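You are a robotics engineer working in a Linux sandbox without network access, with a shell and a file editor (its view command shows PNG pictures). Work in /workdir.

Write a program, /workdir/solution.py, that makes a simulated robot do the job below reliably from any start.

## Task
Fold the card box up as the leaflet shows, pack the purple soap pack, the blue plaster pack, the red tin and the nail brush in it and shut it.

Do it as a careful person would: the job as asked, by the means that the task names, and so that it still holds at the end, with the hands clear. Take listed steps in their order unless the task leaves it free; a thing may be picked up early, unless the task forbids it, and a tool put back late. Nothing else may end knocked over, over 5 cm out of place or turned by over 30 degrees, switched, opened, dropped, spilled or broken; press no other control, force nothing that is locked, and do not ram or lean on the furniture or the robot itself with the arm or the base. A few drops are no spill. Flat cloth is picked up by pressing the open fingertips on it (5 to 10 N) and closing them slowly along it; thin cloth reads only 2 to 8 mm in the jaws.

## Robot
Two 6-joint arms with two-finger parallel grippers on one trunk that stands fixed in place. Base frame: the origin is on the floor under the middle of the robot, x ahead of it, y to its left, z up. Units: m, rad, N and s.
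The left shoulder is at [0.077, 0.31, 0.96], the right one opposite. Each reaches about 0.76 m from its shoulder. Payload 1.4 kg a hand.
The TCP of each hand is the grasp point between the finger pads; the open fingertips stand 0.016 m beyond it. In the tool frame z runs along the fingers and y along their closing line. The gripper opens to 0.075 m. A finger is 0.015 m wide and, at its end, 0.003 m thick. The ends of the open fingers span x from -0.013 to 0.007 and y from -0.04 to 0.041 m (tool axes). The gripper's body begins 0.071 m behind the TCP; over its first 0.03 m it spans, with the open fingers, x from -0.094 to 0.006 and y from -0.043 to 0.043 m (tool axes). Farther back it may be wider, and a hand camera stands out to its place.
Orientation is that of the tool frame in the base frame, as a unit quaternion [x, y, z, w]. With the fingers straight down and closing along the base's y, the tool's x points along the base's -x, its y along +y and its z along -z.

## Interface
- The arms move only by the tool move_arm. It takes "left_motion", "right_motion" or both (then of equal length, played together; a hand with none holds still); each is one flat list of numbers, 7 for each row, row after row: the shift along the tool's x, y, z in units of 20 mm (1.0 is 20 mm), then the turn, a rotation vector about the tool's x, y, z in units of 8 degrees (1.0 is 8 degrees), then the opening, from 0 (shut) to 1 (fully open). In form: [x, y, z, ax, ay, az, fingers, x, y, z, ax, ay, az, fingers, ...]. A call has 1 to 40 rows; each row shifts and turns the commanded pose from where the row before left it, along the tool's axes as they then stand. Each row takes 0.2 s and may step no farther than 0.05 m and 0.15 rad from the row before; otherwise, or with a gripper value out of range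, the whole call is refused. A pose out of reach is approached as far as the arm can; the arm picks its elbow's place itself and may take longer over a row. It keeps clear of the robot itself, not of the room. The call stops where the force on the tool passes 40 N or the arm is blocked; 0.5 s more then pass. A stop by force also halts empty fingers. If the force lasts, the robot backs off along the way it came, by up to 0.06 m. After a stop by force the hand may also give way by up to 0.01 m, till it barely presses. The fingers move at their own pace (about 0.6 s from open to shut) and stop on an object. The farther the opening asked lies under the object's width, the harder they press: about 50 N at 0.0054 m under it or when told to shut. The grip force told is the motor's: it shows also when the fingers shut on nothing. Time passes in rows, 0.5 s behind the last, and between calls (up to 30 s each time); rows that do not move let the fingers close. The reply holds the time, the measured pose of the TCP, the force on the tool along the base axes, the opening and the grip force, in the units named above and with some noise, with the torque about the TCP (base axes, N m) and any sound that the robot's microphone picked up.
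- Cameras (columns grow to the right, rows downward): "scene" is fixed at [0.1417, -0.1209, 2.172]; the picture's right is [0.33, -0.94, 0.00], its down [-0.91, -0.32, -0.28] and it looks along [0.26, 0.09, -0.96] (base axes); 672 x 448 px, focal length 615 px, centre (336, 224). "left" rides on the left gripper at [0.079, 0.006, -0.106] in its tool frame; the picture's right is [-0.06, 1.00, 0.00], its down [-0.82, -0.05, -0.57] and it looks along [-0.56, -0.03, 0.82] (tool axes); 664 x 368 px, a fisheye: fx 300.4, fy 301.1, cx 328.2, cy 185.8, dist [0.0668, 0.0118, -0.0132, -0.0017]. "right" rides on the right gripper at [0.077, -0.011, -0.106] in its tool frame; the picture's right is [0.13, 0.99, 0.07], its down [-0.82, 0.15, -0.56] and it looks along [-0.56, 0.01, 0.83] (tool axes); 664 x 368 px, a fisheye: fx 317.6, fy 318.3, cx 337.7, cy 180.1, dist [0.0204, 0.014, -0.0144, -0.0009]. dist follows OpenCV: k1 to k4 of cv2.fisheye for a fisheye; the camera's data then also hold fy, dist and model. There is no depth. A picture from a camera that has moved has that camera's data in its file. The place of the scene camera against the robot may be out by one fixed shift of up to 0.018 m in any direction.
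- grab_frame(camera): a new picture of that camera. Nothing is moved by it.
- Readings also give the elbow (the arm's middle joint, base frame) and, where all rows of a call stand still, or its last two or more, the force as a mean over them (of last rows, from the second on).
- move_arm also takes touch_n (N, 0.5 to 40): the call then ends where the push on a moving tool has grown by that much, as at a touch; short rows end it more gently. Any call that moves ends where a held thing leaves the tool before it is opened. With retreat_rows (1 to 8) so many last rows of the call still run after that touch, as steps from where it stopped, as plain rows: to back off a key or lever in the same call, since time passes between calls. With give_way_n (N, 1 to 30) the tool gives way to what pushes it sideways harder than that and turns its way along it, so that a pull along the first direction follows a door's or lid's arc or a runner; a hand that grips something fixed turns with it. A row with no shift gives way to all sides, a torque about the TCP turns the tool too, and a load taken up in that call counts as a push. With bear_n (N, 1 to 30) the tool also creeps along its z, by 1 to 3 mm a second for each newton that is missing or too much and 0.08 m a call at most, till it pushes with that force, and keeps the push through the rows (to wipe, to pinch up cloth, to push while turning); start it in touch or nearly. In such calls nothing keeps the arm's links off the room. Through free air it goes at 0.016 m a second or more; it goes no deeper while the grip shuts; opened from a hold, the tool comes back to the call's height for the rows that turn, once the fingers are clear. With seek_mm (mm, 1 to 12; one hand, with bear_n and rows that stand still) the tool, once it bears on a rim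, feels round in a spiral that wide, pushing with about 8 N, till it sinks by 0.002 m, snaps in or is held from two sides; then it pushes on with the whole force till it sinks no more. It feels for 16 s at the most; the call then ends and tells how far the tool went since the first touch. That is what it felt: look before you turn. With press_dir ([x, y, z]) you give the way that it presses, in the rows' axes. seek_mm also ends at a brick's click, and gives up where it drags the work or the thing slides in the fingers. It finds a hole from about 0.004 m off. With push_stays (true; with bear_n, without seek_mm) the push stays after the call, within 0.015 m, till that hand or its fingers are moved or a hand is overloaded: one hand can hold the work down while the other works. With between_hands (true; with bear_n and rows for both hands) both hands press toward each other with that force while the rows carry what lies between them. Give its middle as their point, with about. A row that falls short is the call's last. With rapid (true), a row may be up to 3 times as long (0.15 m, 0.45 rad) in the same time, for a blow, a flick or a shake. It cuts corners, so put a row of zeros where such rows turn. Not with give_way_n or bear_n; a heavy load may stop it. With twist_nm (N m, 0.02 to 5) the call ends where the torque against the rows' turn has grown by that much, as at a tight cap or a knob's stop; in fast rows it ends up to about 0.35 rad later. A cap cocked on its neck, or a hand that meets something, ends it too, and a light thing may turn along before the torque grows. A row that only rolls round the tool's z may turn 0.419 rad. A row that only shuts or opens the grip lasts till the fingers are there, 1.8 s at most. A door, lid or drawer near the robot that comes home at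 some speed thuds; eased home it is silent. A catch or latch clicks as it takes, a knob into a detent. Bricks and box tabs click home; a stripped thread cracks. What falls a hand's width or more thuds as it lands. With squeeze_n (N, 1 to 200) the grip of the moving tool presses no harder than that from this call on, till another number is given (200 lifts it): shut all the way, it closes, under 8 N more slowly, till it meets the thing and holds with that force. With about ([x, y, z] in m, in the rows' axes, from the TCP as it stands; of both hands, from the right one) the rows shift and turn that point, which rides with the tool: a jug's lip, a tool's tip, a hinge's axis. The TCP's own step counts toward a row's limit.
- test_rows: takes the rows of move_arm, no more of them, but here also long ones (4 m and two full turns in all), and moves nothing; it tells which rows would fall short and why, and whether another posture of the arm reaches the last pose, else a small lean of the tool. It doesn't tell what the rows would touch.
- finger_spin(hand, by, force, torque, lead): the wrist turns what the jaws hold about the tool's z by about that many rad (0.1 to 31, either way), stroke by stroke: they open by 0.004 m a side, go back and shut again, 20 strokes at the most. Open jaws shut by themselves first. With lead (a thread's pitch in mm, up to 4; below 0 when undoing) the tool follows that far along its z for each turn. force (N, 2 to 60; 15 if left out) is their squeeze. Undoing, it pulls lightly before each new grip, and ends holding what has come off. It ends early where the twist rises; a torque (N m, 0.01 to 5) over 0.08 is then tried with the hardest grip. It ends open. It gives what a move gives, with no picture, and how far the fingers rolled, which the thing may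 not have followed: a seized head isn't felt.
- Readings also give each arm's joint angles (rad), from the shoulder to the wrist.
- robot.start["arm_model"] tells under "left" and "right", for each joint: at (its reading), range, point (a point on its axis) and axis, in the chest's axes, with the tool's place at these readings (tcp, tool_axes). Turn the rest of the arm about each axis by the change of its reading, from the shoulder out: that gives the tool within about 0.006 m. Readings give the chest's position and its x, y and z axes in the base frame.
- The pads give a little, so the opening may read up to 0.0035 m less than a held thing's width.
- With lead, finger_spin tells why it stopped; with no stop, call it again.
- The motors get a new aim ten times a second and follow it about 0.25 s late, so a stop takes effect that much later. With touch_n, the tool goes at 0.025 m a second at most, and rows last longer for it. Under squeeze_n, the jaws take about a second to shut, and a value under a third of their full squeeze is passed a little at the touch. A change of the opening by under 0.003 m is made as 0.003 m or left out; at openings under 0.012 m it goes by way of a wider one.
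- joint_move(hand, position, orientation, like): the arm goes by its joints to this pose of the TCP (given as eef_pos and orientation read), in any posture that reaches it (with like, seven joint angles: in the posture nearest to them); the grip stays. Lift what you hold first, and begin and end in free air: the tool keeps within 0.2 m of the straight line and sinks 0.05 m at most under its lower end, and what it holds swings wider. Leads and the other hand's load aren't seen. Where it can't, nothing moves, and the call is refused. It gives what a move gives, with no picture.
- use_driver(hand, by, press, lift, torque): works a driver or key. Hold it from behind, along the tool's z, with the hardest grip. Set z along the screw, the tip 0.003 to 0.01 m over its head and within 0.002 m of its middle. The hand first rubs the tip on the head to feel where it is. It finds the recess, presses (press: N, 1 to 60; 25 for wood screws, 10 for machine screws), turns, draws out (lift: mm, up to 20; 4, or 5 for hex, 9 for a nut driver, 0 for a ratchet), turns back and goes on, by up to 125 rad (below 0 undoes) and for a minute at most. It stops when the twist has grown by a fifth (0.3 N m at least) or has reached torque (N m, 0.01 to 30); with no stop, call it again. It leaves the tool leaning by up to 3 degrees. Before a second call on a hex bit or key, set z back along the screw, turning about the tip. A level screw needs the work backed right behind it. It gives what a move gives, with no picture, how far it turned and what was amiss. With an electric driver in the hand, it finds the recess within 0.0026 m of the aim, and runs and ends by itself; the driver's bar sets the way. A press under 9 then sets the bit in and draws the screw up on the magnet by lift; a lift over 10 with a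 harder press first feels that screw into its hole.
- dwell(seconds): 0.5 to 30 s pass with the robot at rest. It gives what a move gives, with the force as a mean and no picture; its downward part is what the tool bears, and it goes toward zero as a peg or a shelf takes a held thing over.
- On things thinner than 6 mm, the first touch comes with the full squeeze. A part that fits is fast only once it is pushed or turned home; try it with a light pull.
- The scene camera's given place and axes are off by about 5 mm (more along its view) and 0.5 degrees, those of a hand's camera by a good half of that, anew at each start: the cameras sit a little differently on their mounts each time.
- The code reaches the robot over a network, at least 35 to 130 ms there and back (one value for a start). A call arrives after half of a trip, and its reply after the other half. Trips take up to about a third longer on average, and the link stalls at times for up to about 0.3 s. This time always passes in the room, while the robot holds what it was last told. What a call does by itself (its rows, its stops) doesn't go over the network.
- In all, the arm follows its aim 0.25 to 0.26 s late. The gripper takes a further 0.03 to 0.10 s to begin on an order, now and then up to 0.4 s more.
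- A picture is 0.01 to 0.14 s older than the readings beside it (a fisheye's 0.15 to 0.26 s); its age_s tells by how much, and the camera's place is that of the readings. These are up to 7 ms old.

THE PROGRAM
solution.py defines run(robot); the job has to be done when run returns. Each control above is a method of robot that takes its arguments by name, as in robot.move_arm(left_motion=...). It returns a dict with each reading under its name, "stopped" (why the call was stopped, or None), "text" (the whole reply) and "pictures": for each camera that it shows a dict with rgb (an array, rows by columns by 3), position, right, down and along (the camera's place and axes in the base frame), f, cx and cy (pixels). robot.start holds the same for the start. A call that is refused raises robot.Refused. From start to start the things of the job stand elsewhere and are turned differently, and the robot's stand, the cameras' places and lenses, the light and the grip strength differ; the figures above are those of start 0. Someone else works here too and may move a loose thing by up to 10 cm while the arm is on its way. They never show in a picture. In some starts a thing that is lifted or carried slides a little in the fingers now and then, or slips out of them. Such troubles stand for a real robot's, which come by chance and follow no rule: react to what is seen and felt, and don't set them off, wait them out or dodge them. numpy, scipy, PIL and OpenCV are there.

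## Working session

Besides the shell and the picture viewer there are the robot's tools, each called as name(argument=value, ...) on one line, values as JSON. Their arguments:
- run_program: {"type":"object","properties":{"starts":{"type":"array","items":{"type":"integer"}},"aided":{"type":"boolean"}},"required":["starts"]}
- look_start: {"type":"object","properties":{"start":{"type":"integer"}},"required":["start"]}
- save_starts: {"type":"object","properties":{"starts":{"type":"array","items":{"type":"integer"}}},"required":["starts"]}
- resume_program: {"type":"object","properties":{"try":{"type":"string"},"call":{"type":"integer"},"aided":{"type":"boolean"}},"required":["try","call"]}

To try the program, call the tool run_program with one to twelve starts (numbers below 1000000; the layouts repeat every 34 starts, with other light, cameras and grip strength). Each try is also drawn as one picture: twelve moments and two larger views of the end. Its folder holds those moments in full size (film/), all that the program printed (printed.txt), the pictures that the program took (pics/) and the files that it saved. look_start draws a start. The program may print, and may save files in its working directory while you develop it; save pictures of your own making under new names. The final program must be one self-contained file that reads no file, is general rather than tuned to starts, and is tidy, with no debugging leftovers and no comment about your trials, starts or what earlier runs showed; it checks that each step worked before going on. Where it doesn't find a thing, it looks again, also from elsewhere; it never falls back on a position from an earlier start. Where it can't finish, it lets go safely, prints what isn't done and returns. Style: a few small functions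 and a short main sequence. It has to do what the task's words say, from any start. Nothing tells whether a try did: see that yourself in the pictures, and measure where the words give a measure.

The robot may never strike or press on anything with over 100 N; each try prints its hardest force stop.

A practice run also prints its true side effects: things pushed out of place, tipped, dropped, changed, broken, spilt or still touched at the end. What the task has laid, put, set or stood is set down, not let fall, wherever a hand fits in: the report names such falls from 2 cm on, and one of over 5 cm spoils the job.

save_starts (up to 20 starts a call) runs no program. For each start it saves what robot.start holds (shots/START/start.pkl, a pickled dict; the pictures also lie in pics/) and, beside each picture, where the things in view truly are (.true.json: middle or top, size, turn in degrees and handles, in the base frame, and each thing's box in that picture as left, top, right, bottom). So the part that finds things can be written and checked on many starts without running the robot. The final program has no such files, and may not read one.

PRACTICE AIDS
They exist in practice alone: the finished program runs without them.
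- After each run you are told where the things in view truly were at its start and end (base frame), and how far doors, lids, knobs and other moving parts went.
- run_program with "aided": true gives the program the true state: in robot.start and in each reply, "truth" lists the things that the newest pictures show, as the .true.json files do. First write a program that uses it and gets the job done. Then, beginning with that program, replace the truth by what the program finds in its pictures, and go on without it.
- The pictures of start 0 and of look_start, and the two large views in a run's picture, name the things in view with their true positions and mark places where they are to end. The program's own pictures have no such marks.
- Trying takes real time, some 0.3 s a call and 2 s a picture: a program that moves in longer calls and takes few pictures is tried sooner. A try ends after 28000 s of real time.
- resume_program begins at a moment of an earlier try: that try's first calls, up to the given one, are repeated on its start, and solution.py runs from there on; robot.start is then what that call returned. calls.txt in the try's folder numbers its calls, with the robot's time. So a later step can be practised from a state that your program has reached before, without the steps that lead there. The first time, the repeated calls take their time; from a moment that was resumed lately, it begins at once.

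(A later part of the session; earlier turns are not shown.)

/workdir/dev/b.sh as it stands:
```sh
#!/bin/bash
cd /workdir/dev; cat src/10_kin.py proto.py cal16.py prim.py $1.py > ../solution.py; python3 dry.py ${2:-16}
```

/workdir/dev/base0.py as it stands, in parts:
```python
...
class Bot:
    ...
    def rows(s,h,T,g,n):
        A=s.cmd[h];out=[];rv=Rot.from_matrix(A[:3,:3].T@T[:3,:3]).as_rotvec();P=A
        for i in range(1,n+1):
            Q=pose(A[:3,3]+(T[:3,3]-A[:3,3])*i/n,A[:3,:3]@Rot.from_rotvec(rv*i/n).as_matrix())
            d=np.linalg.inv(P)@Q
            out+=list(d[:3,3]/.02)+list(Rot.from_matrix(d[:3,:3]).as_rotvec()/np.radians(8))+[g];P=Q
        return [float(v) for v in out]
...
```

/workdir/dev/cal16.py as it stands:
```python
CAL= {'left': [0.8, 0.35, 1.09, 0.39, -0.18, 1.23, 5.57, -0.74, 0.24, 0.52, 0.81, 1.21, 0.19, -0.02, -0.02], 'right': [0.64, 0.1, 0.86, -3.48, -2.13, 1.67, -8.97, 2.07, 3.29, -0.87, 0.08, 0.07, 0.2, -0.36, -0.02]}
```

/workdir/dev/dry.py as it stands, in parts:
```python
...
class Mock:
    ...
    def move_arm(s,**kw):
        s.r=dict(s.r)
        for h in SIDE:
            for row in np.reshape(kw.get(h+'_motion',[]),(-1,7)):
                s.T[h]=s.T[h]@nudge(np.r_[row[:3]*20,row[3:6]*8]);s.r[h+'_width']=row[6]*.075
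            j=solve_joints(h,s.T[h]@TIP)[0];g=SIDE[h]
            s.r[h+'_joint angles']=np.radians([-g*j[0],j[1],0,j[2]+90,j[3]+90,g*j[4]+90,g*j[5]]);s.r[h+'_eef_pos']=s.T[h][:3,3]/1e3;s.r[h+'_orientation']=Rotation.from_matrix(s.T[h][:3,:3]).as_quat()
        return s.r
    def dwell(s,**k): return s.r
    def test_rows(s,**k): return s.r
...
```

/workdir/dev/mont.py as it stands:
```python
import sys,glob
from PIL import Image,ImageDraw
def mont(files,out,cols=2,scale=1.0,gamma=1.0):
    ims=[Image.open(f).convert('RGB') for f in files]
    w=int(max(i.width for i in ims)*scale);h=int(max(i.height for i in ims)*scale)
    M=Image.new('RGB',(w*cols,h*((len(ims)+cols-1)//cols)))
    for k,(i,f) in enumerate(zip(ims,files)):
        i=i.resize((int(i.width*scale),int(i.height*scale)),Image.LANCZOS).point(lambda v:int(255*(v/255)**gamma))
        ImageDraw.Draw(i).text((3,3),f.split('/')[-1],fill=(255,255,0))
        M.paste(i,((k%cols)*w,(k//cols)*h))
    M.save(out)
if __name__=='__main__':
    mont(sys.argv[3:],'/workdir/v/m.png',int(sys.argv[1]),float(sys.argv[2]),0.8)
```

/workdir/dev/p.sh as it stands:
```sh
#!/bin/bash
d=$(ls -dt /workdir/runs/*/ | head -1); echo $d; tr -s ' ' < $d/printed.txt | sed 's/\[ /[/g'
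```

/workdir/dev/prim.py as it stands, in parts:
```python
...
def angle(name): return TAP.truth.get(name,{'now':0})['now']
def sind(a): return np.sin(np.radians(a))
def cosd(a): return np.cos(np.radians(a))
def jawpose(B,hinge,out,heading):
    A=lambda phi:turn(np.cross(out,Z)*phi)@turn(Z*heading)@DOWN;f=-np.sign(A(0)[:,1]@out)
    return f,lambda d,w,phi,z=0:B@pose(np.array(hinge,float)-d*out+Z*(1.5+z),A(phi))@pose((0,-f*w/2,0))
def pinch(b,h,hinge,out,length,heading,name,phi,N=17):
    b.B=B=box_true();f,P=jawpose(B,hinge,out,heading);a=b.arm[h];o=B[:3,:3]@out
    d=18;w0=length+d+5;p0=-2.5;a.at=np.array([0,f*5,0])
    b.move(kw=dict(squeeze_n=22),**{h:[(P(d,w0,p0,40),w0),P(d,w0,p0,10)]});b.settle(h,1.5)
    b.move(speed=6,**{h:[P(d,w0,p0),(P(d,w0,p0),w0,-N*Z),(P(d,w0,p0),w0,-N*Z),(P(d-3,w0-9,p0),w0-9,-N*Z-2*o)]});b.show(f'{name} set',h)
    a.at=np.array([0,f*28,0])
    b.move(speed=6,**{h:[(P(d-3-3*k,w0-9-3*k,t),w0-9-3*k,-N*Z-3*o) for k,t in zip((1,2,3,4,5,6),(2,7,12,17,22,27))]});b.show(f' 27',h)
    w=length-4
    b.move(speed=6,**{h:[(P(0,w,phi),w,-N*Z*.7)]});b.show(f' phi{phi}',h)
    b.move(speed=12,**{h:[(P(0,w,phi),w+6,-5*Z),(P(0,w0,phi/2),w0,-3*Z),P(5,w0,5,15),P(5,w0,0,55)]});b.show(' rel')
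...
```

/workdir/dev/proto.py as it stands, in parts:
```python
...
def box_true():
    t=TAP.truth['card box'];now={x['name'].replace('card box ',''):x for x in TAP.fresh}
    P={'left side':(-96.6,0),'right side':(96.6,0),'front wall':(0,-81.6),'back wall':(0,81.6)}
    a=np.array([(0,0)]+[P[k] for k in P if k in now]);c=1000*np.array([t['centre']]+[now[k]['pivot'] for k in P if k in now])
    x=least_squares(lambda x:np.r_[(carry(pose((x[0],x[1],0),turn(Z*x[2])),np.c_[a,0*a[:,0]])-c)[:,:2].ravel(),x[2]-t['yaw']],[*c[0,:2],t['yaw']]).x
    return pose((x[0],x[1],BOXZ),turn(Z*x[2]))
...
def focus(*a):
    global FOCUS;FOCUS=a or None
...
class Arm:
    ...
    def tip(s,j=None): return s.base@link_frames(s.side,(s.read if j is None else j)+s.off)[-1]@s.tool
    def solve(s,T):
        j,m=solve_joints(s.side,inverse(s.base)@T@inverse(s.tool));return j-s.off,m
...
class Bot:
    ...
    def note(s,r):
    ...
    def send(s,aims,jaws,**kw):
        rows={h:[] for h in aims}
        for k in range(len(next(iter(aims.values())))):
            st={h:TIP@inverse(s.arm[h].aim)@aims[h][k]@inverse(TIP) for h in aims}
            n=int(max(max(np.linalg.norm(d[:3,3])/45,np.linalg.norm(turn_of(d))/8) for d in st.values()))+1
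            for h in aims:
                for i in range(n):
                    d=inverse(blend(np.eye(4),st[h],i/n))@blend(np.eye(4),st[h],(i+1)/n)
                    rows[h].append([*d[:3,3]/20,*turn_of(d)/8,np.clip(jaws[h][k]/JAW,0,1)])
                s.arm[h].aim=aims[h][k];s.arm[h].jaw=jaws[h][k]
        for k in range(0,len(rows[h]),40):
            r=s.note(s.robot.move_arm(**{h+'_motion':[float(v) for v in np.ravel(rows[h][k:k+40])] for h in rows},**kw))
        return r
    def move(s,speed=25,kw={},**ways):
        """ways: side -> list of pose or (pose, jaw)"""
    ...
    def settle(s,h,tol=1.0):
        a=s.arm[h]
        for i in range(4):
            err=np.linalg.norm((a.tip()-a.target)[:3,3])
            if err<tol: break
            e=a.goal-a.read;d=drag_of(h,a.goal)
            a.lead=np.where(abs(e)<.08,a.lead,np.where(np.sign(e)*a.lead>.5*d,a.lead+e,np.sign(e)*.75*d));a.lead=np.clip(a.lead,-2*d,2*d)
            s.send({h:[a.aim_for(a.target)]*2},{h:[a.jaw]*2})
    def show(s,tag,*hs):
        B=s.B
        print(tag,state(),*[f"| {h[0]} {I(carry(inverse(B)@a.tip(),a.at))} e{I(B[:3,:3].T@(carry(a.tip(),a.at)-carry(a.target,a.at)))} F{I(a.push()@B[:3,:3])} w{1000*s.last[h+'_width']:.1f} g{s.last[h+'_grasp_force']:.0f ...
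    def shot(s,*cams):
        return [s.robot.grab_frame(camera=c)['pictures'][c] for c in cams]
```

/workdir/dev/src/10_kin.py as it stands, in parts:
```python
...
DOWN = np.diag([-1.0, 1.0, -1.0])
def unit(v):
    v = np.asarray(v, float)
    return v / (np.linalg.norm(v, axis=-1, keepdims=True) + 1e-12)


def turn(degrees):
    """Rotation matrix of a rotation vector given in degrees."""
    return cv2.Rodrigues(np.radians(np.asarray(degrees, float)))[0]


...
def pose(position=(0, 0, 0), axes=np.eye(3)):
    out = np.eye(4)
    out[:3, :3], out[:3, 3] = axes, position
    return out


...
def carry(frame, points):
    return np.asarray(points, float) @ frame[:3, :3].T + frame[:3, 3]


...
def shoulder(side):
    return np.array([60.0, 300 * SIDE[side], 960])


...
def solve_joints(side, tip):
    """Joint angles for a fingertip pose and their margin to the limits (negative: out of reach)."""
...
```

```bash
cd /workdir/dev
cat > reach1.py <<'E'
exec(open('src/10_kin.py').read())
def best(x,y,yaw,lams):
    B=pose((x,y,742),turn(Z*yaw));out=-X;res=(0,0,0)
    for hd in(90,-90):
        for lam in lams:
            ok=-1
            for phi in range(0,66,3):
                T=B@pose((0,0,0),turn(np.cross(out,Z)*phi))@pose((0,0,30),turn(X*lam)@turn(Z*hd)@DOWN)
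                if solve_joints('right',T)[1]<0: break
                ok=phi
            if ok>res[0]: res=(ok,hd,lam)
    return res
for lams in([0],[0,15,-15,30,-30]):
  for yaw in(0,-20,-35,20):
    print('lams',lams,'yaw',yaw)
    for x in(220,280,340,400):
        print('  x',x,[best(x,y,yaw,lams)[0] for y in range(-400,201,100)])
E
python3 reach1.py
```

```text
lams [0] yaw 0
  x 220 [63, 63, 63, 51, 42, 24, 0]
  x 280 [51, 51, 51, 42, 33, 12, 0]
  x 340 [39, 39, 39, 33, 21, 0, 0]
  x 400 [30, 30, 30, 27, 12, 0, 0]
lams [0] yaw -20
  x 220 [57, 63, 63, 63, 57, 48, 0]
  x 280 [48, 54, 51, 51, 45, 24, 0]
  x 340 [39, 42, 42, 39, 30, 0, 0]
  x 400 [30, 33, 30, 27, 15, 0, 0]
lams [0] yaw -35
  x 220 [57, 63, 63, 63, 63, 63, 0]
  x 280 [48, 57, 57, 60, 60, 51, 0]
  x 340 [39, 48, 48, 48, 45, 0, 0]
  x 400 [30, 33, 36, 33, 21, 0, 0]
lams [0] yaw 20
  x 220 [63, 63, 57, 51, 36, 18, 0]
  x 280 [51, 54, 48, 42, 33, 12, 0]
  x 340 [42, 42, 39, 33, 24, 3, 0]
  x 400 [30, 33, 30, 24, 15, 3, 0]
lams [0, 15, -15, 30, -30] yaw 0
  x 220 [63, 63, 63, 63, 63, 63, 45]
  x 280 [60, 51, 60, 63, 54, 48, 27]
  x 340 [48, 42, 48, 51, 42, 33, 12]
  x 400 [36, 30, 36, 39, 30, 21, 0]
lams [0, 15, -15, 30, -30] yaw -20
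  x 220 [63, 63, 63, 63, 63, 63, 63]
  x 280 [48, 60, 63, 63, 63, 63, 63]
  x 340 [39, 51, 60, 60, 63, 60, 39]
  x 400 [30, 42, 51, 48, 51, 39, 9]
lams [0, 15, -15, 30, -30] yaw -35
  x 220 [60, 63, 63, 63, 63, 63, 63]
  x 280 [51, 63, 63, 63, 63, 63, 63]
  x 340 [45, 60, 63, 63, 63, 63, 63]
  x 400 [39, 51, 54, 63, 63, 63, 48]
lams [0, 15, -15, 30, -30] yaw 20
  x 220 [63, 63, 63, 60, 57, 42, 21]
  x 280 [63, 60, 48, 48, 45, 30, 12]
  x 340 [60, 51, 39, 39, 36, 30, 3]
  x 400 [51, 42, 30, 27, 24, 18, 3]
```

```bash
cd /workdir/dev; python3 - <<'E'
s=open('prim.py').read()
s=s[:s.index('def pinch')]+'''def bend(b,h,hinge,out,length,heading,name,phi,lean=3,N=13):
    focus(''.join(w[0] for w in name.split()))
    b.B=B=box_true();f,P=jawpose(B,hinge,out,heading);a=b.arm[h];t0=max(angle(name),0)
    if t0<6: lean=3
    on=max(5,length-20/max(sind(t0+lean),.01));span=(length-on)*cosd(t0+lean)+3*sind(t0);o=(length-on)*sind(t0+lean)
    Q=lambda r,t,w,p,z=0:P(-r*cosd(t)+1.5*sind(t),w,p,r*sind(t)+z)
    w=span+(5 if t0<6 else 10);a.at=np.array([0,f*w*(.1 if t0<6 else .5),0])
    b.move(kw=dict(squeeze_n=200),**{h:[(Q(on,t0,w,0,25+o),w),Q(on,t0,w,-lean,9+o)]});b.settle(h,1.5)
    if t0<16:
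        b.move(speed=5,**{h:[Q(on,t0,w,-lean),(Q(on,t0,w,-lean),w,-N*Z)]})
        a.jaw=0;b.move(kw=dict(squeeze_n=12),**{h:[(Q(on,t0,span,-lean),0,-N*Z)]*2});b.show(f'{name} pinch',h)
        w=1000*b.last[h+'_width'];a.at=np.array([0,f*w/2,0]);on=length-w/cosd(t0+lean)
        if w>span-6:
            b.move(speed=3,**{h:[(Q(on,t0+lean+p,w,p),0,-N*Z) for p in np.linspace(0,phi,4)]});b.show(' tilt',h)
        a.jaw=w=1000*b.last[h+'_width'];t=.635*(t0+lean+phi)-11.5;p=t-t0-lean
        b.move(speed=6,**{h:[(Q(on,t,w,p),w-3,-6*Z)]})
        b.move(speed=6,kw=dict(squeeze_n=200),**{h:[(Q(on,t,w,p,2),w+8),(Q(on,t,w,0,55),70)]});b.show(' rel')
    else:
        a.at=np.zeros(3)
        b.move(speed=5,**{h:[Q(on,t0,w,-lean)]});b.settle(h,1.5)
        way=[];ts=np.linspace(t0,90-lean,7);ws=[o*cosd(t+lean)/sind(t+lean)+3*sind(t) for t in ts]
        for k,t in enumerate(ts): way.append((Q(length-o/sind(t+lean),t,ws[k],-lean),ws[max(k-1,0)],-2*Z))
        b.move(speed=6,**{h:way+[(way[-1][0],0,-3*Z)]});b.show(f'{name} grip o{o:.0f}',h)
        b.move(speed=4,**{h:[(Q(length-o,90+p,3,p),0,-4*Z) for p in np.linspace(0,phi,6)]});b.show(' twist',h);print(b.last[h+'_moment'],b.last[h+'_wrist_force'])
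        t=.635*(90+phi)-11.5;e=max(t-90,-lean-10)
        b.move(speed=6,**{h:[(Q(length-o,90+p,3,p),0,-3*Z) for p in np.linspace(phi,e,5)]+[(Q(length-o,t,3,e),30),Q(length+25,t,3,0)]});b.show(' rel')
'''
open('prim.py','w').write(s)
E
cat > e11.py <<'E'
def main(robot):
    b=Bot(robot,CAL)
    far=('right',(96.6,-40,0),X,51.2,-90,'right side');near=('right',(-96.6,-50,0),-X,51.2,90,'left side')
    for k in range(3):
        bend(b,*far,60)
        if angle(far[-1])>60: break
    b.move(right=pose((380,-200,860),DOWN))
    for k in range(4):
        bend(b,*near,39,12)
        if angle(near[-1])>60: break
    b.move(right=pose((380,-250,900),DOWN));focus();b.show('end');b.shot('right')
E
./b.sh e11
```

```text
dry ok
```

run_program(starts=[16], aided=true)

```text
start 16: the program ran to its end; ended at 106 s after 53 calls; force stops 0; side effects: none; picture: runs/019_start16/film.png
truly, at the start (base frame, m): card box middle [0.412, -0.129, 0.742], turned 1.0 degrees; purple soap pack middle [0.484, 0.269, 0.752], turned 66.0 degrees; card box inside top [0.412, -0.127, 0.744], turned 1.0 degrees; blue plaster pack middle [0.373, -0.433, 0.75], turned -16.0 degrees; red tin middle [0.596, 0.329, 0.75], turned -70.0 degrees; nail brush middle [0.553, -0.408, 0.752], turned 9.0 degrees; card box lid flap middle [0.408, 0.178, 0.742], turned to 0.0 degrees (shut 90.0, open 0.0); card box inner wall middle [0.414, -0.294, 0.742], turned to -0.0 degrees (shut 90.0, open 0.0); card box left front ear middle [0.291, -0.238, 0.742], turned to -0.0 degrees (shut 90.0, open 0.0); card box wall top middle [0.414, -0.265, 0.742], turned to -0.0 degrees (shut 90.0, open 0.0); card box left lid wing middle [0.297, 0.082, 0.742], turned to 0.0 degrees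 (shut 90.0, open 0.0); card box front wall middle [0.413, -0.236, 0.742], turned to -0.0 degrees (shut 90.0, open 0.0); card box lid middle [0.409, 0.08, 0.742], turned to 0.0 degrees (shut 90.0, open 0.0)
truly, at the end (base frame, m): card box middle [0.441, -0.126, 0.743], turned -4.0 degrees; purple soap pack middle [0.484, 0.269, 0.752], turned 66.0 degrees; card box inside top [0.441, -0.125, 0.744], turned -4.0 degrees; blue plaster pack middle [0.373, -0.433, 0.75], turned -16.0 degrees; red tin middle [0.596, 0.329, 0.75], turned -70.0 degrees; nail brush middle [0.553, -0.408, 0.752], turned 9.0 degrees; card box wall top middle [0.431, -0.262, 0.743], turned to -0.0 degrees (shut 90.0, open 0.0); card box left front ear middle [0.312, -0.225, 0.748], turned to 0.0 degrees (shut 90.0, open 0.0); card box front wall middle [0.433, -0.233, 0.743], turned to 0.7 degrees (shut 90.0, open 0.0); card box inner wall middle [0.429, -0.291, 0.744], turned to -0.0 degrees (shut 90.0, open 0.0); card box right front ear middle [0.537, -0.241, 0.767], turned to -3.3 degrees (shut 90.0, open 0.0); card box left side middle [0.32, -0.118, 0.748], turned to 11.9 degrees (shut 90.0, open 0.0); card box right side middle [0.543, -0.134, 0.767], turned to 76.2 degrees (shut 90.0, open 0.0); card box left back ear middle [0.327, -0.011, 0.748], turned to 0.2 degrees (shut 90.0, open 0.0); card box back wall middle [0.449, -0.019, 0.743], turned to -0.0 degrees (shut 90.0, open 0.0); card box right back ear middle [0.553, -0.027, 0.767], turned to -3.6 degrees (shut 90.0, open 0.0)
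truly, parts that move: card box lid flap turns from 90 (shut) to 0 (open) degrees: 0 at the start, 0 to 0 on the way, 0 at the end; card box inner wall turns from 90 (shut) to 0 (open) degrees: -0 at the start, -0 to -0 on the way, -0 at the end; card box left front ear turns from 90 (shut) to 0 (open) degrees: -0 at the start, -0 to -0 on the way, 0 at the end; card box wall top turns from 90 (shut) to 0 (open) degrees: -0 at the start, -0 to -0 on the way, -0 at the end; card box left lid wing turns from 90 (shut) to 0 (open) degrees: 0 at the start, 0 to 0.6 on the way, 0.6 at the end; card box front wall turns from 90 (shut) to 0 (open) degrees: -0 at the start, -0 to 0.7 on the way, 0.7 at the end; card box lid turns from 90 (shut) to 0 (open) degrees: 0 at the start, 0 to 0 on the way, 0 at the end; card box right side turns from 90 (shut) to 0 (open) degrees: 0 at the start, 0 to 142.8 on the way, 76.2 at the end
```

```bash
/workdir/dev/p.sh
```

```text
/workdir/runs/019_start16/
right side pinch #7 box 413,-129,743 1 t0 | r 119,-43,-2 e-1,-3,-3 F0,0,-12 w47.4 g8
 tilt #8 box 412,-129,742 1 t0 rs=63 | r 90,-45,-2 e-7,-5,-7 F4,2,-17 w45.9 g9
 rel #10 box 416,-127,743 1 t0 rs=24
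right side grip o20 #17 box 404,-128,742 0 t0 rs=78 | r 92,-42,34 e-6,-2,1 F1,0,-4 w4.0 g18
 twist #18 box 422,-125,742 0 t0 rs=143 | r 71,-39,23 e1,1,4 F3,1,-6 w3.7 g52
[-0.08, 0.51, 0.18] [0.7, -0.8, 6.1]
 rel #19 box 419,-120,743 -1 t0 rs=77
left side pinch #27 box 418,-120,743 -1 t0 | r -122,-51,1 e-2,-1,1 F0,0,-16 w44.0 g14
 tilt #28 box 419,-120,742 -1 t0 ls=41 | r -102,-51,5 e-1,-1,-2 F2,0,-11 w44.0 g14
 rel #30 box 422,-119,743 0 t0 ls=12
left side pinch #35 box 418,-121,743 -1 t0 ls=8 | r -112,-53,5 e-16,-3,2 F5,-1,-22 w32.9 g0
 rel #37 box 431,-123,743 -2 t0 ls=13
left side pinch #41 box 427,-124,743 -3 t0 ls=8 | r -111,-51,6 e-14,-1,2 F5,-2,-22 w32.5 g0
 rel #43 box 440,-127,743 -4 t0 ls=12
left side pinch #49 box 437,-127,743 -5 t0 ls=9 | r -111,-53,6 e-15,-3,2 F4,-1,-18 w35.3 g0
 rel #51 box 441,-126,743 -4 t0 ls=12
end #52 box 441,-126,743 -4 t0 rs=76 rfe=-3 rbe=-4 ls=12
 
```

```bash
cd /workdir/dev; sed -i 's/    if t0<6: lean=3/    lean=3/' prim.py; cat >> prim.py <<'E'
def facing(h,p,cam=None,lean=0):
    """tool down at p, camera toward world direction cam (deg), leaning toward own shoulder"""
    r=unit((p-shoulder(h))*(1,1,0));g=np.degrees(np.arctan2(r[1],r[0]))
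    roll=0 if cam is None else np.clip((cam-g)%360-180,-112,112)
    return pose(p,turn(np.cross(r,Z)*lean)@turn(Z*(g+roll))@DOWN)
def least_lean(h,ps,cams):
    return next(l for l in range(0,60,3) if all(solve_joints(h,facing(h,p,c,l))[1]>4 for p,c in zip(ps,cams)))
def hold(b,h,xy,N=12,lean=15):
    b.B=B=box_true();p=carry(B,(*xy,2));l=max(lean,least_lean(h,[p,p+70*Z],[None]*2));b.arm[h].at=np.zeros(3)
    b.move(**{h:[(facing(h,p+70*Z,None,l),2),facing(h,p+12*Z,None,l)]})
    b.move(speed=6,**{h:[facing(h,p,None,l),(facing(h,p,None,l),2,-N*Z)]});b.show(f'hold l{l}',h)
def lift(b,h,z=80):
    T=b.arm[h].tip();b.move(speed=12,**{h:[T,pose(z*Z)@T]})
def ear(b,h,sx,sy,end=155):
    sn=('left','right')[sx>0];name=sn+(' front',' back')[sy>0]+' ear';focus(''.join(w[0] for w in name.split()),sn[0]+'s')
    b.B=B=box_true();a=b.arm[h];a.at=np.zeros(3);s=angle(sn+' side');R=B[:3,:3]
    ps=[];cs=[];fs=[]
    for t in (0,0,30,60,90,110,130,end):
        d=np.array([-sx*sind(t),sy*cosd(t),0]);n=np.array([-sx*cosd(t),-sy*sind(t),0])
        ps.append(carry(B,np.array([sx*96.6,sy*78.3,14])+40*d-n*(6 if ps else 18+50*cosd(s))));m=R@(n-1.5*sy*Y)
        cs.append(np.degrees(np.arctan2(m[1],m[0])));fs.append(R@n*(t>0)*(.7+t/60))
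    l=least_lean(h,ps+[ps[0]+60*Z],cs+cs[:1]);T=[facing(h,p,c,l) for p,c in zip(ps,cs)]
    b.move(**{h:[(pose(60*Z)@T[0],2),T[0]]});b.show(f'{name} l{l}',h)
    b.move(speed=10,**{h:[(t,2,f) for t,f in zip(T[1:5],fs[1:5])]});b.show(' 90',h)
    b.move(speed=10,**{h:[(t,2,f) for t,f in zip(T[5:],fs[5:])]});b.show(' end',h)
    b.move(speed=12,**{h:[T[5],pose(60*Z)@T[5]]});b.show(' rel')
E
cat > e11.py <<'E'
def main(robot):
    b=Bot(robot,CAL)
    near=('right',(-96.6,-50,0),-X,51.2,90,'left side')
    b.move(right=pose((380,-200,860),DOWN))
    for k in range(4):
        bend(b,*near,39)
        if angle(near[-1])>50: break
    b.move(right=pose((380,-200,860),DOWN));b.shot('scene')
    hold(b,'left',(0,255))
    for sx,sy in((1,-1),(1,1),(-1,1),(-1,-1)):
        ear(b,'right',sx,sy);b.move(right=pose((400,-150,850),DOWN))
    b.move(right=pose((380,-200,930),DOWN));focus();b.note(robot.dwell(seconds=.5));b.shot('right');b.show('end')
E
./b.sh e11
```

```text
dry ok
```

resume_program(try="019_start16", call=19, aided=true)

```text
start 16: the program ran to its end; ended at 120 s after 39 calls; force stops 0; side effects: none; picture: runs/020_start16/film.png
truly, at the start (base frame, m): card box middle [0.412, -0.129, 0.742], turned 1.0 degrees; purple soap pack middle [0.484, 0.269, 0.752], turned 66.0 degrees; card box inside top [0.412, -0.127, 0.744], turned 1.0 degrees; blue plaster pack middle [0.373, -0.433, 0.75], turned -16.0 degrees; red tin middle [0.596, 0.329, 0.75], turned -70.0 degrees; nail brush middle [0.553, -0.408, 0.752], turned 9.0 degrees; card box lid flap middle [0.408, 0.178, 0.742], turned to 0.0 degrees (shut 90.0, open 0.0); card box inner wall middle [0.414, -0.294, 0.742], turned to -0.0 degrees (shut 90.0, open 0.0);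 card box left front ear middle [0.291, -0.238, 0.742], turned to -0.0 degrees (shut 90.0, open 0.0); card box wall top middle [0.414, -0.265, 0.742], turned to -0.0 degrees (shut 90.0, open 0.0); card box left lid wing middle [0.297, 0.082, 0.742], turned to 0.0 degrees (shut 90.0, open 0.0); card box front wall middle [0.413, -0.236, 0.742], turned to -0.0 degrees (shut 90.0, open 0.0); card box lid middle [0.409, 0.08, 0.742], turned to 0.0 degrees (shut 90.0, open 0.0)
truly, at the end (base frame, m): card box middle [0.445, -0.117, 0.742], turned 0.0 degrees; purple soap pack middle [0.484, 0.269, 0.752], turned 66.0 degrees; card box inside top [0.445, -0.115, 0.744], turned 0.0 degrees; blue plaster pack middle [0.373, -0.433, 0.75], turned -16.0 degrees; red tin middle [0.596, 0.329, 0.75], turned -70.0 degrees; nail brush middle [0.553, -0.408, 0.752], turned 9.0 degrees; card box left side middle [0.324, -0.118, 0.752], turned to 21.5 degrees (shut 90.0, open 0.0); card box left front ear middle [0.325, -0.225, 0.752], turned to -0.0 degrees (shut 90.0, open 0.0); card box front wall middle [0.446, -0.224, 0.743], turned to 0.0 degrees (shut 90.0, open 0.0); card box wall top middle [0.446, -0.253, 0.743], turned to -0.0 degrees (shut 90.0, open 0.0); card box left back ear middle [0.324, -0.011, 0.752], turned to 0.2 degrees (shut 90.0, open 0.0); card box inner wall middle [0.446, -0.281, 0.743], turned to -0.0 degrees (shut 90.0, open 0.0); card box back wall middle [0.444, -0.009, 0.742], turned to 0.0 degrees (shut 90.0, open 0.0); card box right side middle [0.547, -0.116, 0.767], turned to 76.2 degrees (shut 90.0, open 0.0); card box right front ear middle [0.55, -0.223, 0.767], turned to -3.3 degrees (shut 90.0, open 0.0); card box left lid wing middle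 [0.331, 0.095, 0.743], turned to 0.1 degrees (shut 90.0, open 0.0)
truly, parts that move: card box lid flap turns from 90 (shut) to 0 (open) degrees: 0 at the start, 0 to 0 on the way, 0 at the end; card box inner wall turns from 90 (shut) to 0 (open) degrees: -0 at the start, -0 to -0 on the way, -0 at the end; card box left front ear turns from 90 (shut) to 0 (open) degrees: -0 at the start, -0 to -0 on the way, -0 at the end; card box wall top turns from 90 (shut) to 0 (open) degrees: -0 at the start, -0 to -0 on the way, -0 at the end; card box left lid wing turns from 90 (shut) to 0 (open) degrees: 0 at the start, 0 to 0.1 on the way, 0.1 at the end; card box front wall turns from 90 (shut) to 0 (open) degrees: -0 at the start, -0 to 0.1 on the way, 0 at the end; card box lid turns from 90 (shut) to 0 (open) degrees: 0 at the start, 0 to 0 on the way, 0 at the end; card box right side turns from 90 (shut) to 0 (open) degrees: 0 at the start, 0 to 142.8 on the way, 76.2 at the end
```

```bash
cd /workdir; dev/p.sh; d=$(ls -dt runs/*/|head -1); python3 dev/mont.py 2 1 $(ls $d/pics/*.png | tail -1) $(ls $d/film/*.png | tail -1)
```

```text
/workdir/runs/020_start16/
left side pinch #8 box 418,-120,743 -1 t0 | r -122,-52,1 e-3,-2,0 F0,0,-15 w45.3 g15
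 tilt #9 box 418,-120,742 -1 t0 ls=41 | r -102,-51,3 e-2,-1,-2 F2,1,-10 w45.3 g14
 rel #11 box 423,-120,743 -1 t0 ls=12
left side pinch #18 box 420,-120,743 -1 t0 ls=9 | r -100,-51,2 e-4,-1,0 F1,-1,-16 w45.3 g11
 tilt #19 box 421,-120,742 -1 t0 ls=51 | r -101,-50,4 e-3,0,-1 F2,0,-10 w45.0 g10
 rel #21 box 423,-120,743 -2 t0 ls=19
left side grip o17 #28 box 433,-119,743 -1 t0 ls=22 | r -101,-50,33 e-2,0,-2 F0,-1,-3 w0.0 g40
 twist #29 box 433,-119,743 -1 t0 ls=22 | r -62,-46,15 e13,4,-14 F1,0,2 w0.0 g40
[-0.03, -0.03, -0.01] [-3.6, -1.4, 1.4]
 rel #30 box 433,-119,743 -1 t0 ls=22
left side grip o19 #39 box 445,-117,742 0 t0 ls=22 | r -103,-50,31 e-5,0,-2 F0,-1,-4 w0.0 g40
 File "solution.py", line 115, in run
 File "solution.py", line 274, in main
 File "solution.py", line 240, in bend
 File "solution.py", line 192, in move
 File "solution.py", line 148, in aim_for
 if m<-1.9: raise RuntimeError(f'reach {s.side} {T[:3,3]} {j} {m}')
RuntimeError: reach right [355.6 -167.5 769.8] [21.7 67.7 -32.9 4.4 16.5 69.9] -2.922052761213885
 ls: cannot access 'runs/020_start16//pics/*.png': No such file or directory
```

View /workdir/v/m.png

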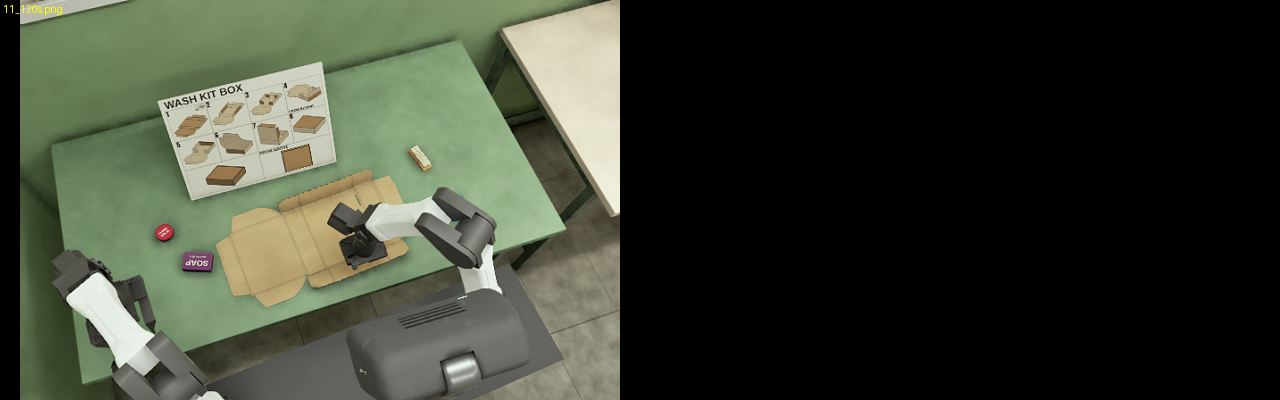

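```bash
cd /workdir/dev; python3 - <<'E'
s=open('prim.py').read()
a=s.index("        a.at=np.zeros(3)\n        b.move(speed=5,**{h:[Q(on,t0,w,-lean)]})");e=s.index("        b.move(speed=4,**{h:[(Q(length-o,90+p")
s=s[:a]+'''        b.move(speed=5,**{h:[Q(on,t0,w,-lean),(Q(on,t0,w,-lean),w,-7*Z),(Q(on,t0,span,-lean),span-3,-7*Z)]});b.show(f'{name} o{o:.0f}',h)
        for ws in np.array_split(np.linspace(span-3,3,9)[1:],3):
            way=[];a.at=np.array([0,f*ws[0]/3,0])
            for w in ws:
                de=np.degrees(np.arctan2(o,w+2));way.append((Q(length-o/sind(de),de-lean,w,-lean),w if w>4 else 0,-6*Z))
            b.move(speed=3,**{h:way});b.show(' close',h)
        a.at=np.zeros(3)
'''+s[e:]
s=s.replace('if t0<16:','if t0<9:')
s=s.replace("    w=span+(5 if","    phi=max(p for p in range(0,phi+1) if a.solve(Q(length-o if t0>=9 else on,90+p if t0>=9 else p,3 if t0>=9 else span,p))[1]>1)\n    w=span+(5 if")
s=s.replace("b.show(' twist',h)","b.show(f' twist{phi}',h)")
open('prim.py','w').write(s)
E
sed -i 's/bend(b,\*near,39)/bend(b,*near,60)/' e11.py; ./b.sh e11
```

```text
dry ok
```

resume_program(try="019_start16", call=19, aided=true)

```text
start 16: the program ran to its end; ended at 156 s after 49 calls; force stops 0; side effects: cw kit lid is still touched; picture: runs/021_start16/film.png
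truly, at the start (base frame, m): card box middle [0.412, -0.129, 0.742], turned 1.0 degrees; purple soap pack middle [0.484, 0.269, 0.752], turned 66.0 degrees; card box inside top [0.412, -0.127, 0.744], turned 1.0 degrees; blue plaster pack middle [0.373, -0.433, 0.75], turned -16.0 degrees; red tin middle [0.596, 0.329, 0.75], turned -70.0 degrees; nail brush middle [0.553, -0.408, 0.752], turned 9.0 degrees; card box lid flap middle [0.408, 0.178, 0.742], turned to 0.0 degrees (shut 90.0, open 0.0); card box inner wall middle [0.414, -0.294, 0.742], turned to -0.0 degrees (shut 90.0, open 0.0); card box left front ear middle [0.291, -0.238, 0.742], turned to -0.0 degrees (shut 90.0, open 0.0); card box wall top middle [0.414, -0.265, 0.742], turned to -0.0 degrees (shut 90.0, open 0.0); card box left lid wing middle [0.297, 0.082, 0.742], turned to 0.0 degrees (shut 90.0, open 0.0); card box front wall middle [0.413, -0.236, 0.742], turned to -0.0 degrees (shut 90.0, open 0.0); card box lid middle [0.409, 0.08, 0.742], turned to 0.0 degrees (shut 90.0, open 0.0)
truly, at the end (base frame, m): card box middle [0.426, -0.119, 0.743], turned 0.0 degrees; purple soap pack middle [0.484, 0.269, 0.752], turned 66.0 degrees; card box inside top [0.426, -0.117, 0.744], turned 0.0 degrees; blue plaster pack middle [0.373, -0.433, 0.75], turned -16.0 degrees; red tin middle [0.596, 0.329, 0.75], turned -70.0 degrees; nail brush middle [0.553, -0.408, 0.752], turned 9.0 degrees; card box lid middle [0.427, 0.091, 0.742], turned to -0.0 degrees (shut 90.0, open 0.0); card box lid flap middle [0.428, 0.188, 0.742], turned to 0.0 degrees (shut 90.0, open 0.0); card box left lid wing middle [0.316, 0.095, 0.743], turned to 0.0 degrees (shut 90.0, open 0.0); card box right lid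 wing middle [0.539, 0.093, 0.743], turned to 0.1 degrees (shut 90.0, open 0.0); card box back wall middle [0.427, -0.011, 0.742], turned to -0.0 degrees (shut 90.0, open 0.0); card box left side middle [0.318, -0.118, 0.765], turned to 63.3 degrees (shut 90.0, open 0.0); card box left back ear middle [0.319, -0.011, 0.766], turned to 1.4 degrees (shut 90.0, open 0.0); card box right back ear middle [0.508, -0.038, 0.778], turned to 84.6 degrees (shut 90.0, open 0.0); card box left front ear middle [0.317, -0.225, 0.765], turned to 0.0 degrees (shut 90.0, open 0.0); card box front wall middle [0.425, -0.226, 0.743], turned to 0.0 degrees (shut 90.0, open 0.0)
truly, parts that move: card box lid flap turns from 90 (shut) to 0 (open) degrees: 0 at the start, 0 to 0 on the way, 0 at the end; card box inner wall turns from 90 (shut) to 0 (open) degrees: -0 at the start, -0 to 0.5 on the way, 0.5 at the end; card box left front ear turns from 90 (shut) to 0 (open) degrees: -0 at the start, -0 to -0 on the way, 0 at the end; card box wall top turns from 90 (shut) to 0 (open) degrees: -0 at the start, -0 to 0.8 on the way, 0.8 at the end; card box left lid wing turns from 90 (shut) to 0 (open) degrees: 0 at the start, 0 to 0 on the way, 0 at the end; card box front wall turns from 90 (shut) to 0 (open) degrees: -0 at the start, -1.3 to 0.4 on the way, 0 at the end; card box lid turns from 90 (shut) to 0 (open) degrees: 0 at the start, 0 to 0 on the way, -0 at the end; card box right side turns from 90 (shut) to 0 (open) degrees: 76.8 at the start, 62.9 to 88.3 on the way, 65.3 at the end
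```

```bash
cd /workdir; dev/p.sh; d=$(ls -dt runs/*/|head -1); python3 dev/mont.py 2 1 $(ls $d/pics/*.png | tail -1) $(ls $d/film/*.png | tail -1)
```

```text
/workdir/runs/021_start16/
left side pinch #8 box 418,-120,743 -1 t0 | r -123,-52,1 e-3,-2,0 F1,0,-16 w44.0 g11
 tilt #9 box 418,-120,742 -1 t0 ls=47 | r -101,-51,5 e-1,-1,-2 F2,1,-10 w44.0 g11
 rel #11 box 423,-118,743 0 t0 ls=15
left side o14 #17 box 422,-118,743 0 t0 ls=16 | r -99,-50,3 e-3,0,0 F1,-1,-11 w43.4 g8
 close #18 box 424,-119,743 -1 t0 ls=25 | r -117,-49,9 e-3,1,0 F1,-1,-8 w29.1 g11
 close #19 box 424,-119,742 -1 t0 ls=43 | r -119,-49,23 e-1,1,1 F0,-1,-9 w14.6 g17
 close #20 box 426,-113,743 -1 t0 ls=82 | r -98,-43,38 e10,7,3 F0,-2,-12 w2.2 g52
 twist37 #21 box 435,-112,742 -1 t0 ls=123 | r -66,-44,32 e8,6,0 F-1,-1,-3 w1.9 g52
[0.01, -0.09, -0.06] [-2.5, -0.3, 4.7]
 rel #22 box 426,-119,743 0 t0 ls=63
hold l15 #26 box 426,-119,743 0 t0 ls=63 | l -4,254,1 e-4,-1,-1 F1,0,-13 w1.9 g0
right front ear l0 #27 box 426,-119,743 0 t0 rs=76 rfe=-3 | r 128,-118,20 e1,1,6 F0,0,3 w1.5 g0
 90 #28 box 426,-118,743 0 t0 rs=88 rfe=96 | r 66,-82,24 e9,3,10 F-1,2,0 w1.5 g1
 end #29 box 426,-118,743 0 t0 rs=64 rfe=171 | r 98,-39,30 e24,6,16 F0,1,-1 w1.5 g0
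 rel #30 box 426,-118,743 0 t0 rs=64 rfe=88
right back ear l24 #32 box 426,-118,743 0 t0 rs=63 rbe=-4 | r 142,116,23 e5,-3,9 F1,1,-4 w1.5 g0
 90 #33 box 426,-118,743 0 t0 rs=86 rbe=113 | r 58,73,17 e2,-11,3 F1,0,-4 w1.5 g0
 end #34 box 426,-118,743 0 t0 rs=66 rbe=165 | r 93,40,32 e19,-5,18 F3,0,-6 w1.5 g0
 rel #35 box 426,-118,743 0 t0 rs=65 rbe=85
left back ear l0 #37 box 426,-118,743 0 t0 ls=63 | r -135,120,14 e2,2,0 F0,0,-1 w1.5 g0
 >> right hand out of reach, approached as far as the arm can: row 3 (row 3: the arm would meet the other arm; short by 0.008 m and 0.0 rad)
 90 #38 box 426,-118,743 0 t0 ls=66 lbe=9 | r -121,120,16 e-64,36,2 F11,-24,-50 w1.5 g0
 end #39 box 426,-119,742 0 t0 ls=79 lbe=2 | r -124,79,8 e-50,34,-6 F2,-20,-37 w1.5 g0
 >> right hand out of reach, approached as far as the arm can: row 3 (row 3: the arm would meet the other arm; short by 0.013 m and 0.07 rad)
 rel #40 box 426,-119,743 0 t0 ls=78 lbe=4
 >> right hand out of reach, approached as far as the arm can: row 1 (row 1: the arm would meet the other arm; short by 0.009 m and 0.122 rad)
 >> right hand out of reach, approached as far as the arm can: row 1 (row 1: the arm would meet the other arm; short by 0.004 m and 0.105 rad)
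left front ear l0 #42 box 426,-119,743 0 t0 ls=78 | r -126,100,8 e0,218,-6 F22,-98,-289 w1.5 g0
 90 #43 box 426,-119,743 0 t0 ls=63 | r -164,31,13 e-107,115,-1 F15,-96,-245 w1.5 g0
 end #44 box 426,-119,742 0 t0 ls=83 | r -117,18,9 e-42,62,-5 F21,-74,-163 w1.5 g0
 rel #45 box 426,-119,743 0 t0 ls=63
 >> right hand out of reach, approached as far as the arm can: row 7 (row 7: joint 6 at its end (1 is at the shoulder); short by 0.004 m and 0.07 rad)
 >> right hand out of reach, approached as far as the arm can: row 4 (row 4: joint 6 at its end (1 is at the shoulder); short by 0.012 m and 0.017 rad)
end #49 box 426,-119,743 0 t0 rs=65 rfe=88 rbe=85 ls=63
 
```

View /workdir/v/m.png

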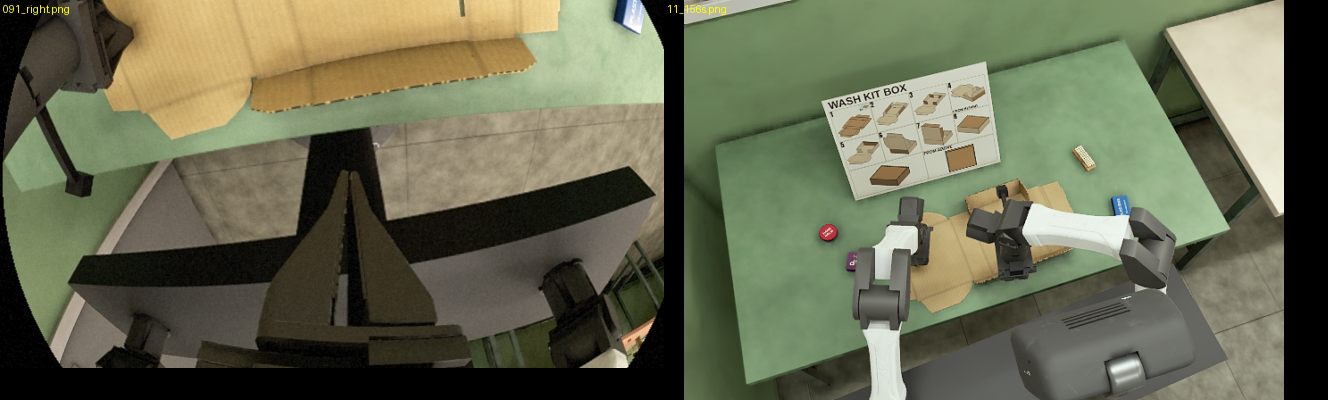

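```bash
cd /workdir/dev
python3 - <<'E'
s=open('proto.py').read()
s=s.replace("""            r=s.note(s.robot.move_arm(**{h+'_motion':[float(v) for v in np.ravel(rows[h][k:k+40])] for h in rows},**kw))""","""            m={h+'_motion':[float(v) for v in np.ravel(rows[h][k:k+40])] for h in rows}
            r=s.note(s.robot.move_arm(**m,**kw))
            if 'out of reach' in r['text']: raise RuntimeError('short')""")
open('proto.py','w').write(s)
s=open('prim.py').read()
s=s.replace("(.7+t/60)","(.2+t/300)")
open('prim.py','w').write(s)
E
cat > e12.py <<'E'
def main(robot):
    b=Bot(robot,CAL)
    print(robot.test_rows(right_motion=[0,0,-1,0,0,0,1]));print(robot.test_rows(right_motion=[0,0,-3,0,0,0,1,-20,0,0,0,0,0,1]))
    b.move(right=pose((380,-200,860),DOWN))
    hold(b,'left',(0,200))
    for sx,sy in((1,-1),(-1,-1)):
        ear(b,'right',sx,sy)
    lift(b,'left');b.move(right=pose((420,-280,850),DOWN))
    hold(b,'right',(0,-160))
    for sx,sy in((1,1),(-1,1)):
        ear(b,'left',sx,sy)
    lift(b,'right')
    b.move(right=pose((380,-250,930),DOWN),left=pose((380,150,930),DOWN));focus();b.note(robot.dwell(seconds=.5));b.shot('right');b.show('end')
E
./b.sh e12; grep -c . ../runs/021_start16/calls.txt; sed -n 38,44p ../runs/021_start16/calls.txt | cut -c1-100
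```

```text
DRY FAIL File "<string>", line 284, in main
  File "<string>", line 270, in ear
  File "<string>", line 194, in move
  File "<string>", line 148, in aim_for
RuntimeError: reach left [445.6 -53.6 816.5] [-40.   38.9   1.4 -61.7   1.5 120.5] -3.7036144864967326
68
38 79.5 s move_arm
39 81.7 s move_arm
40 85.3 s move_arm
41 91.2 s move_arm
42 95.0 s move_arm
43 95.1 s grab_frame
44 99.3 s move_arm
```

```bash
cd /workdir/dev; sed -i 's/-112,112/-103,103/' prim.py; ./b.sh e12
```

```text
DRY FAIL   File "<string>", line 284, in main
  File "<string>", line 270, in ear
  File "<string>", line 194, in move
  File "<string>", line 148, in aim_for
RuntimeError: reach left [429.2 -50.3 816.5] [-42.   36.3   5.3 -61.9   4.  125.1] -8.37015585022364
```

resume_program(try="021_start16", call=41, aided=true)

```text
start 16: the program ran to its end; ended at 105 s after 6 calls; force stops 0; side effects: cw kit lid is still touched; picture: runs/022_start16/film.png
truly, at the start (base frame, m): card box middle [0.412, -0.129, 0.742], turned 1.0 degrees; purple soap pack middle [0.484, 0.269, 0.752], turned 66.0 degrees; card box inside top [0.412, -0.127, 0.744], turned 1.0 degrees; blue plaster pack middle [0.373, -0.433, 0.75], turned -16.0 degrees; red tin middle [0.596, 0.329, 0.75], turned -70.0 degrees; nail brush middle [0.553, -0.408, 0.752], turned 9.0 degrees; card box lid flap middle [0.408, 0.178, 0.742], turned to 0.0 degrees (shut 90.0, open 0.0); card box inner wall middle [0.414, -0.294, 0.742], turned to -0.0 degrees (shut 90.0, open 0.0); card box left front ear middle [0.291, -0.238, 0.742], turned to -0.0 degrees (shut 90.0, open 0.0); card box wall top middle [0.414, -0.265, 0.742], turned to -0.0 degrees (shut 90.0, open 0.0); card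 box left lid wing middle [0.297, 0.082, 0.742], turned to 0.0 degrees (shut 90.0, open 0.0); card box front wall middle [0.413, -0.236, 0.742], turned to -0.0 degrees (shut 90.0, open 0.0); card box lid middle [0.409, 0.08, 0.742], turned to 0.0 degrees (shut 90.0, open 0.0)
truly, at the end (base frame, m): card box middle [0.426, -0.119, 0.743], turned 0.0 degrees; purple soap pack middle [0.484, 0.269, 0.752], turned 66.0 degrees; card box inside top [0.426, -0.117, 0.744], turned 0.0 degrees; blue plaster pack middle [0.373, -0.433, 0.75], turned -16.0 degrees; red tin middle [0.596, 0.329, 0.75], turned -70.0 degrees; nail brush middle [0.553, -0.408, 0.752], turned 9.0 degrees; card box lid middle [0.428, 0.091, 0.742], turned to 0.0 degrees (shut 90.0, open 0.0); card box right front ear middle [0.53, -0.227, 0.767], turned to -3.3 degrees (shut 90.0, open 0.0); card box back wall middle [0.427, -0.011, 0.742], turned to -0.0 degrees (shut 90.0, open 0.0); card box lid flap middle [0.428, 0.188, 0.742], turned to 0.0 degrees (shut 90.0, open 0.0); card box left lid wing middle [0.316, 0.095, 0.743], turned to 0.0 degrees (shut 90.0, open 0.0); card box right lid wing middle [0.539, 0.093, 0.743], turned to 0.1 degrees (shut 90.0, open 0.0); card box right side middle [0.529, -0.119, 0.767], turned to 76.2 degrees (shut 90.0, open 0.0); card box left back ear middle [0.319, -0.011, 0.765], turned to 0.2 degrees (shut 90.0, open 0.0); card box right back ear middle [0.531, -0.013, 0.767], turned to -3.6 degrees (shut 90.0, open 0.0); card box front wall middle [0.426, -0.226, 0.743], turned to 0.3 degrees (shut 90.0, open 0.0)
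truly, parts that move: card box lid flap turns from 90 (shut) to 0 (open) degrees: 0 at the start, 0 to 0 on the way, 0 at the end; card box inner wall turns from 90 (shut) to 0 (open) degrees: -0 at the start, -0 to -0 on the way, 0 at the end; card box left front ear turns from 90 (shut) to 0 (open) degrees: -0 at the start, -0 to -0 on the way, 0 at the end; card box wall top turns from 90 (shut) to 0 (open) degrees: -0 at the start, -0 to -0 on the way, 0 at the end; card box left lid wing turns from 90 (shut) to 0 (open) degrees: 0 at the start, 0 to 0 on the way, 0 at the end; card box front wall turns from 90 (shut) to 0 (open) degrees: -0 at the start, -0 to 0.4 on the way, 0.3 at the end; card box lid turns from 90 (shut) to 0 (open) degrees: 0 at the start, 0 to 0 on the way, 0 at the end; card box right side turns from 90 (shut) to 0 (open) degrees: 76.8 at the start, 76.2 to 76.8 on the way, 76.2 at the end
```

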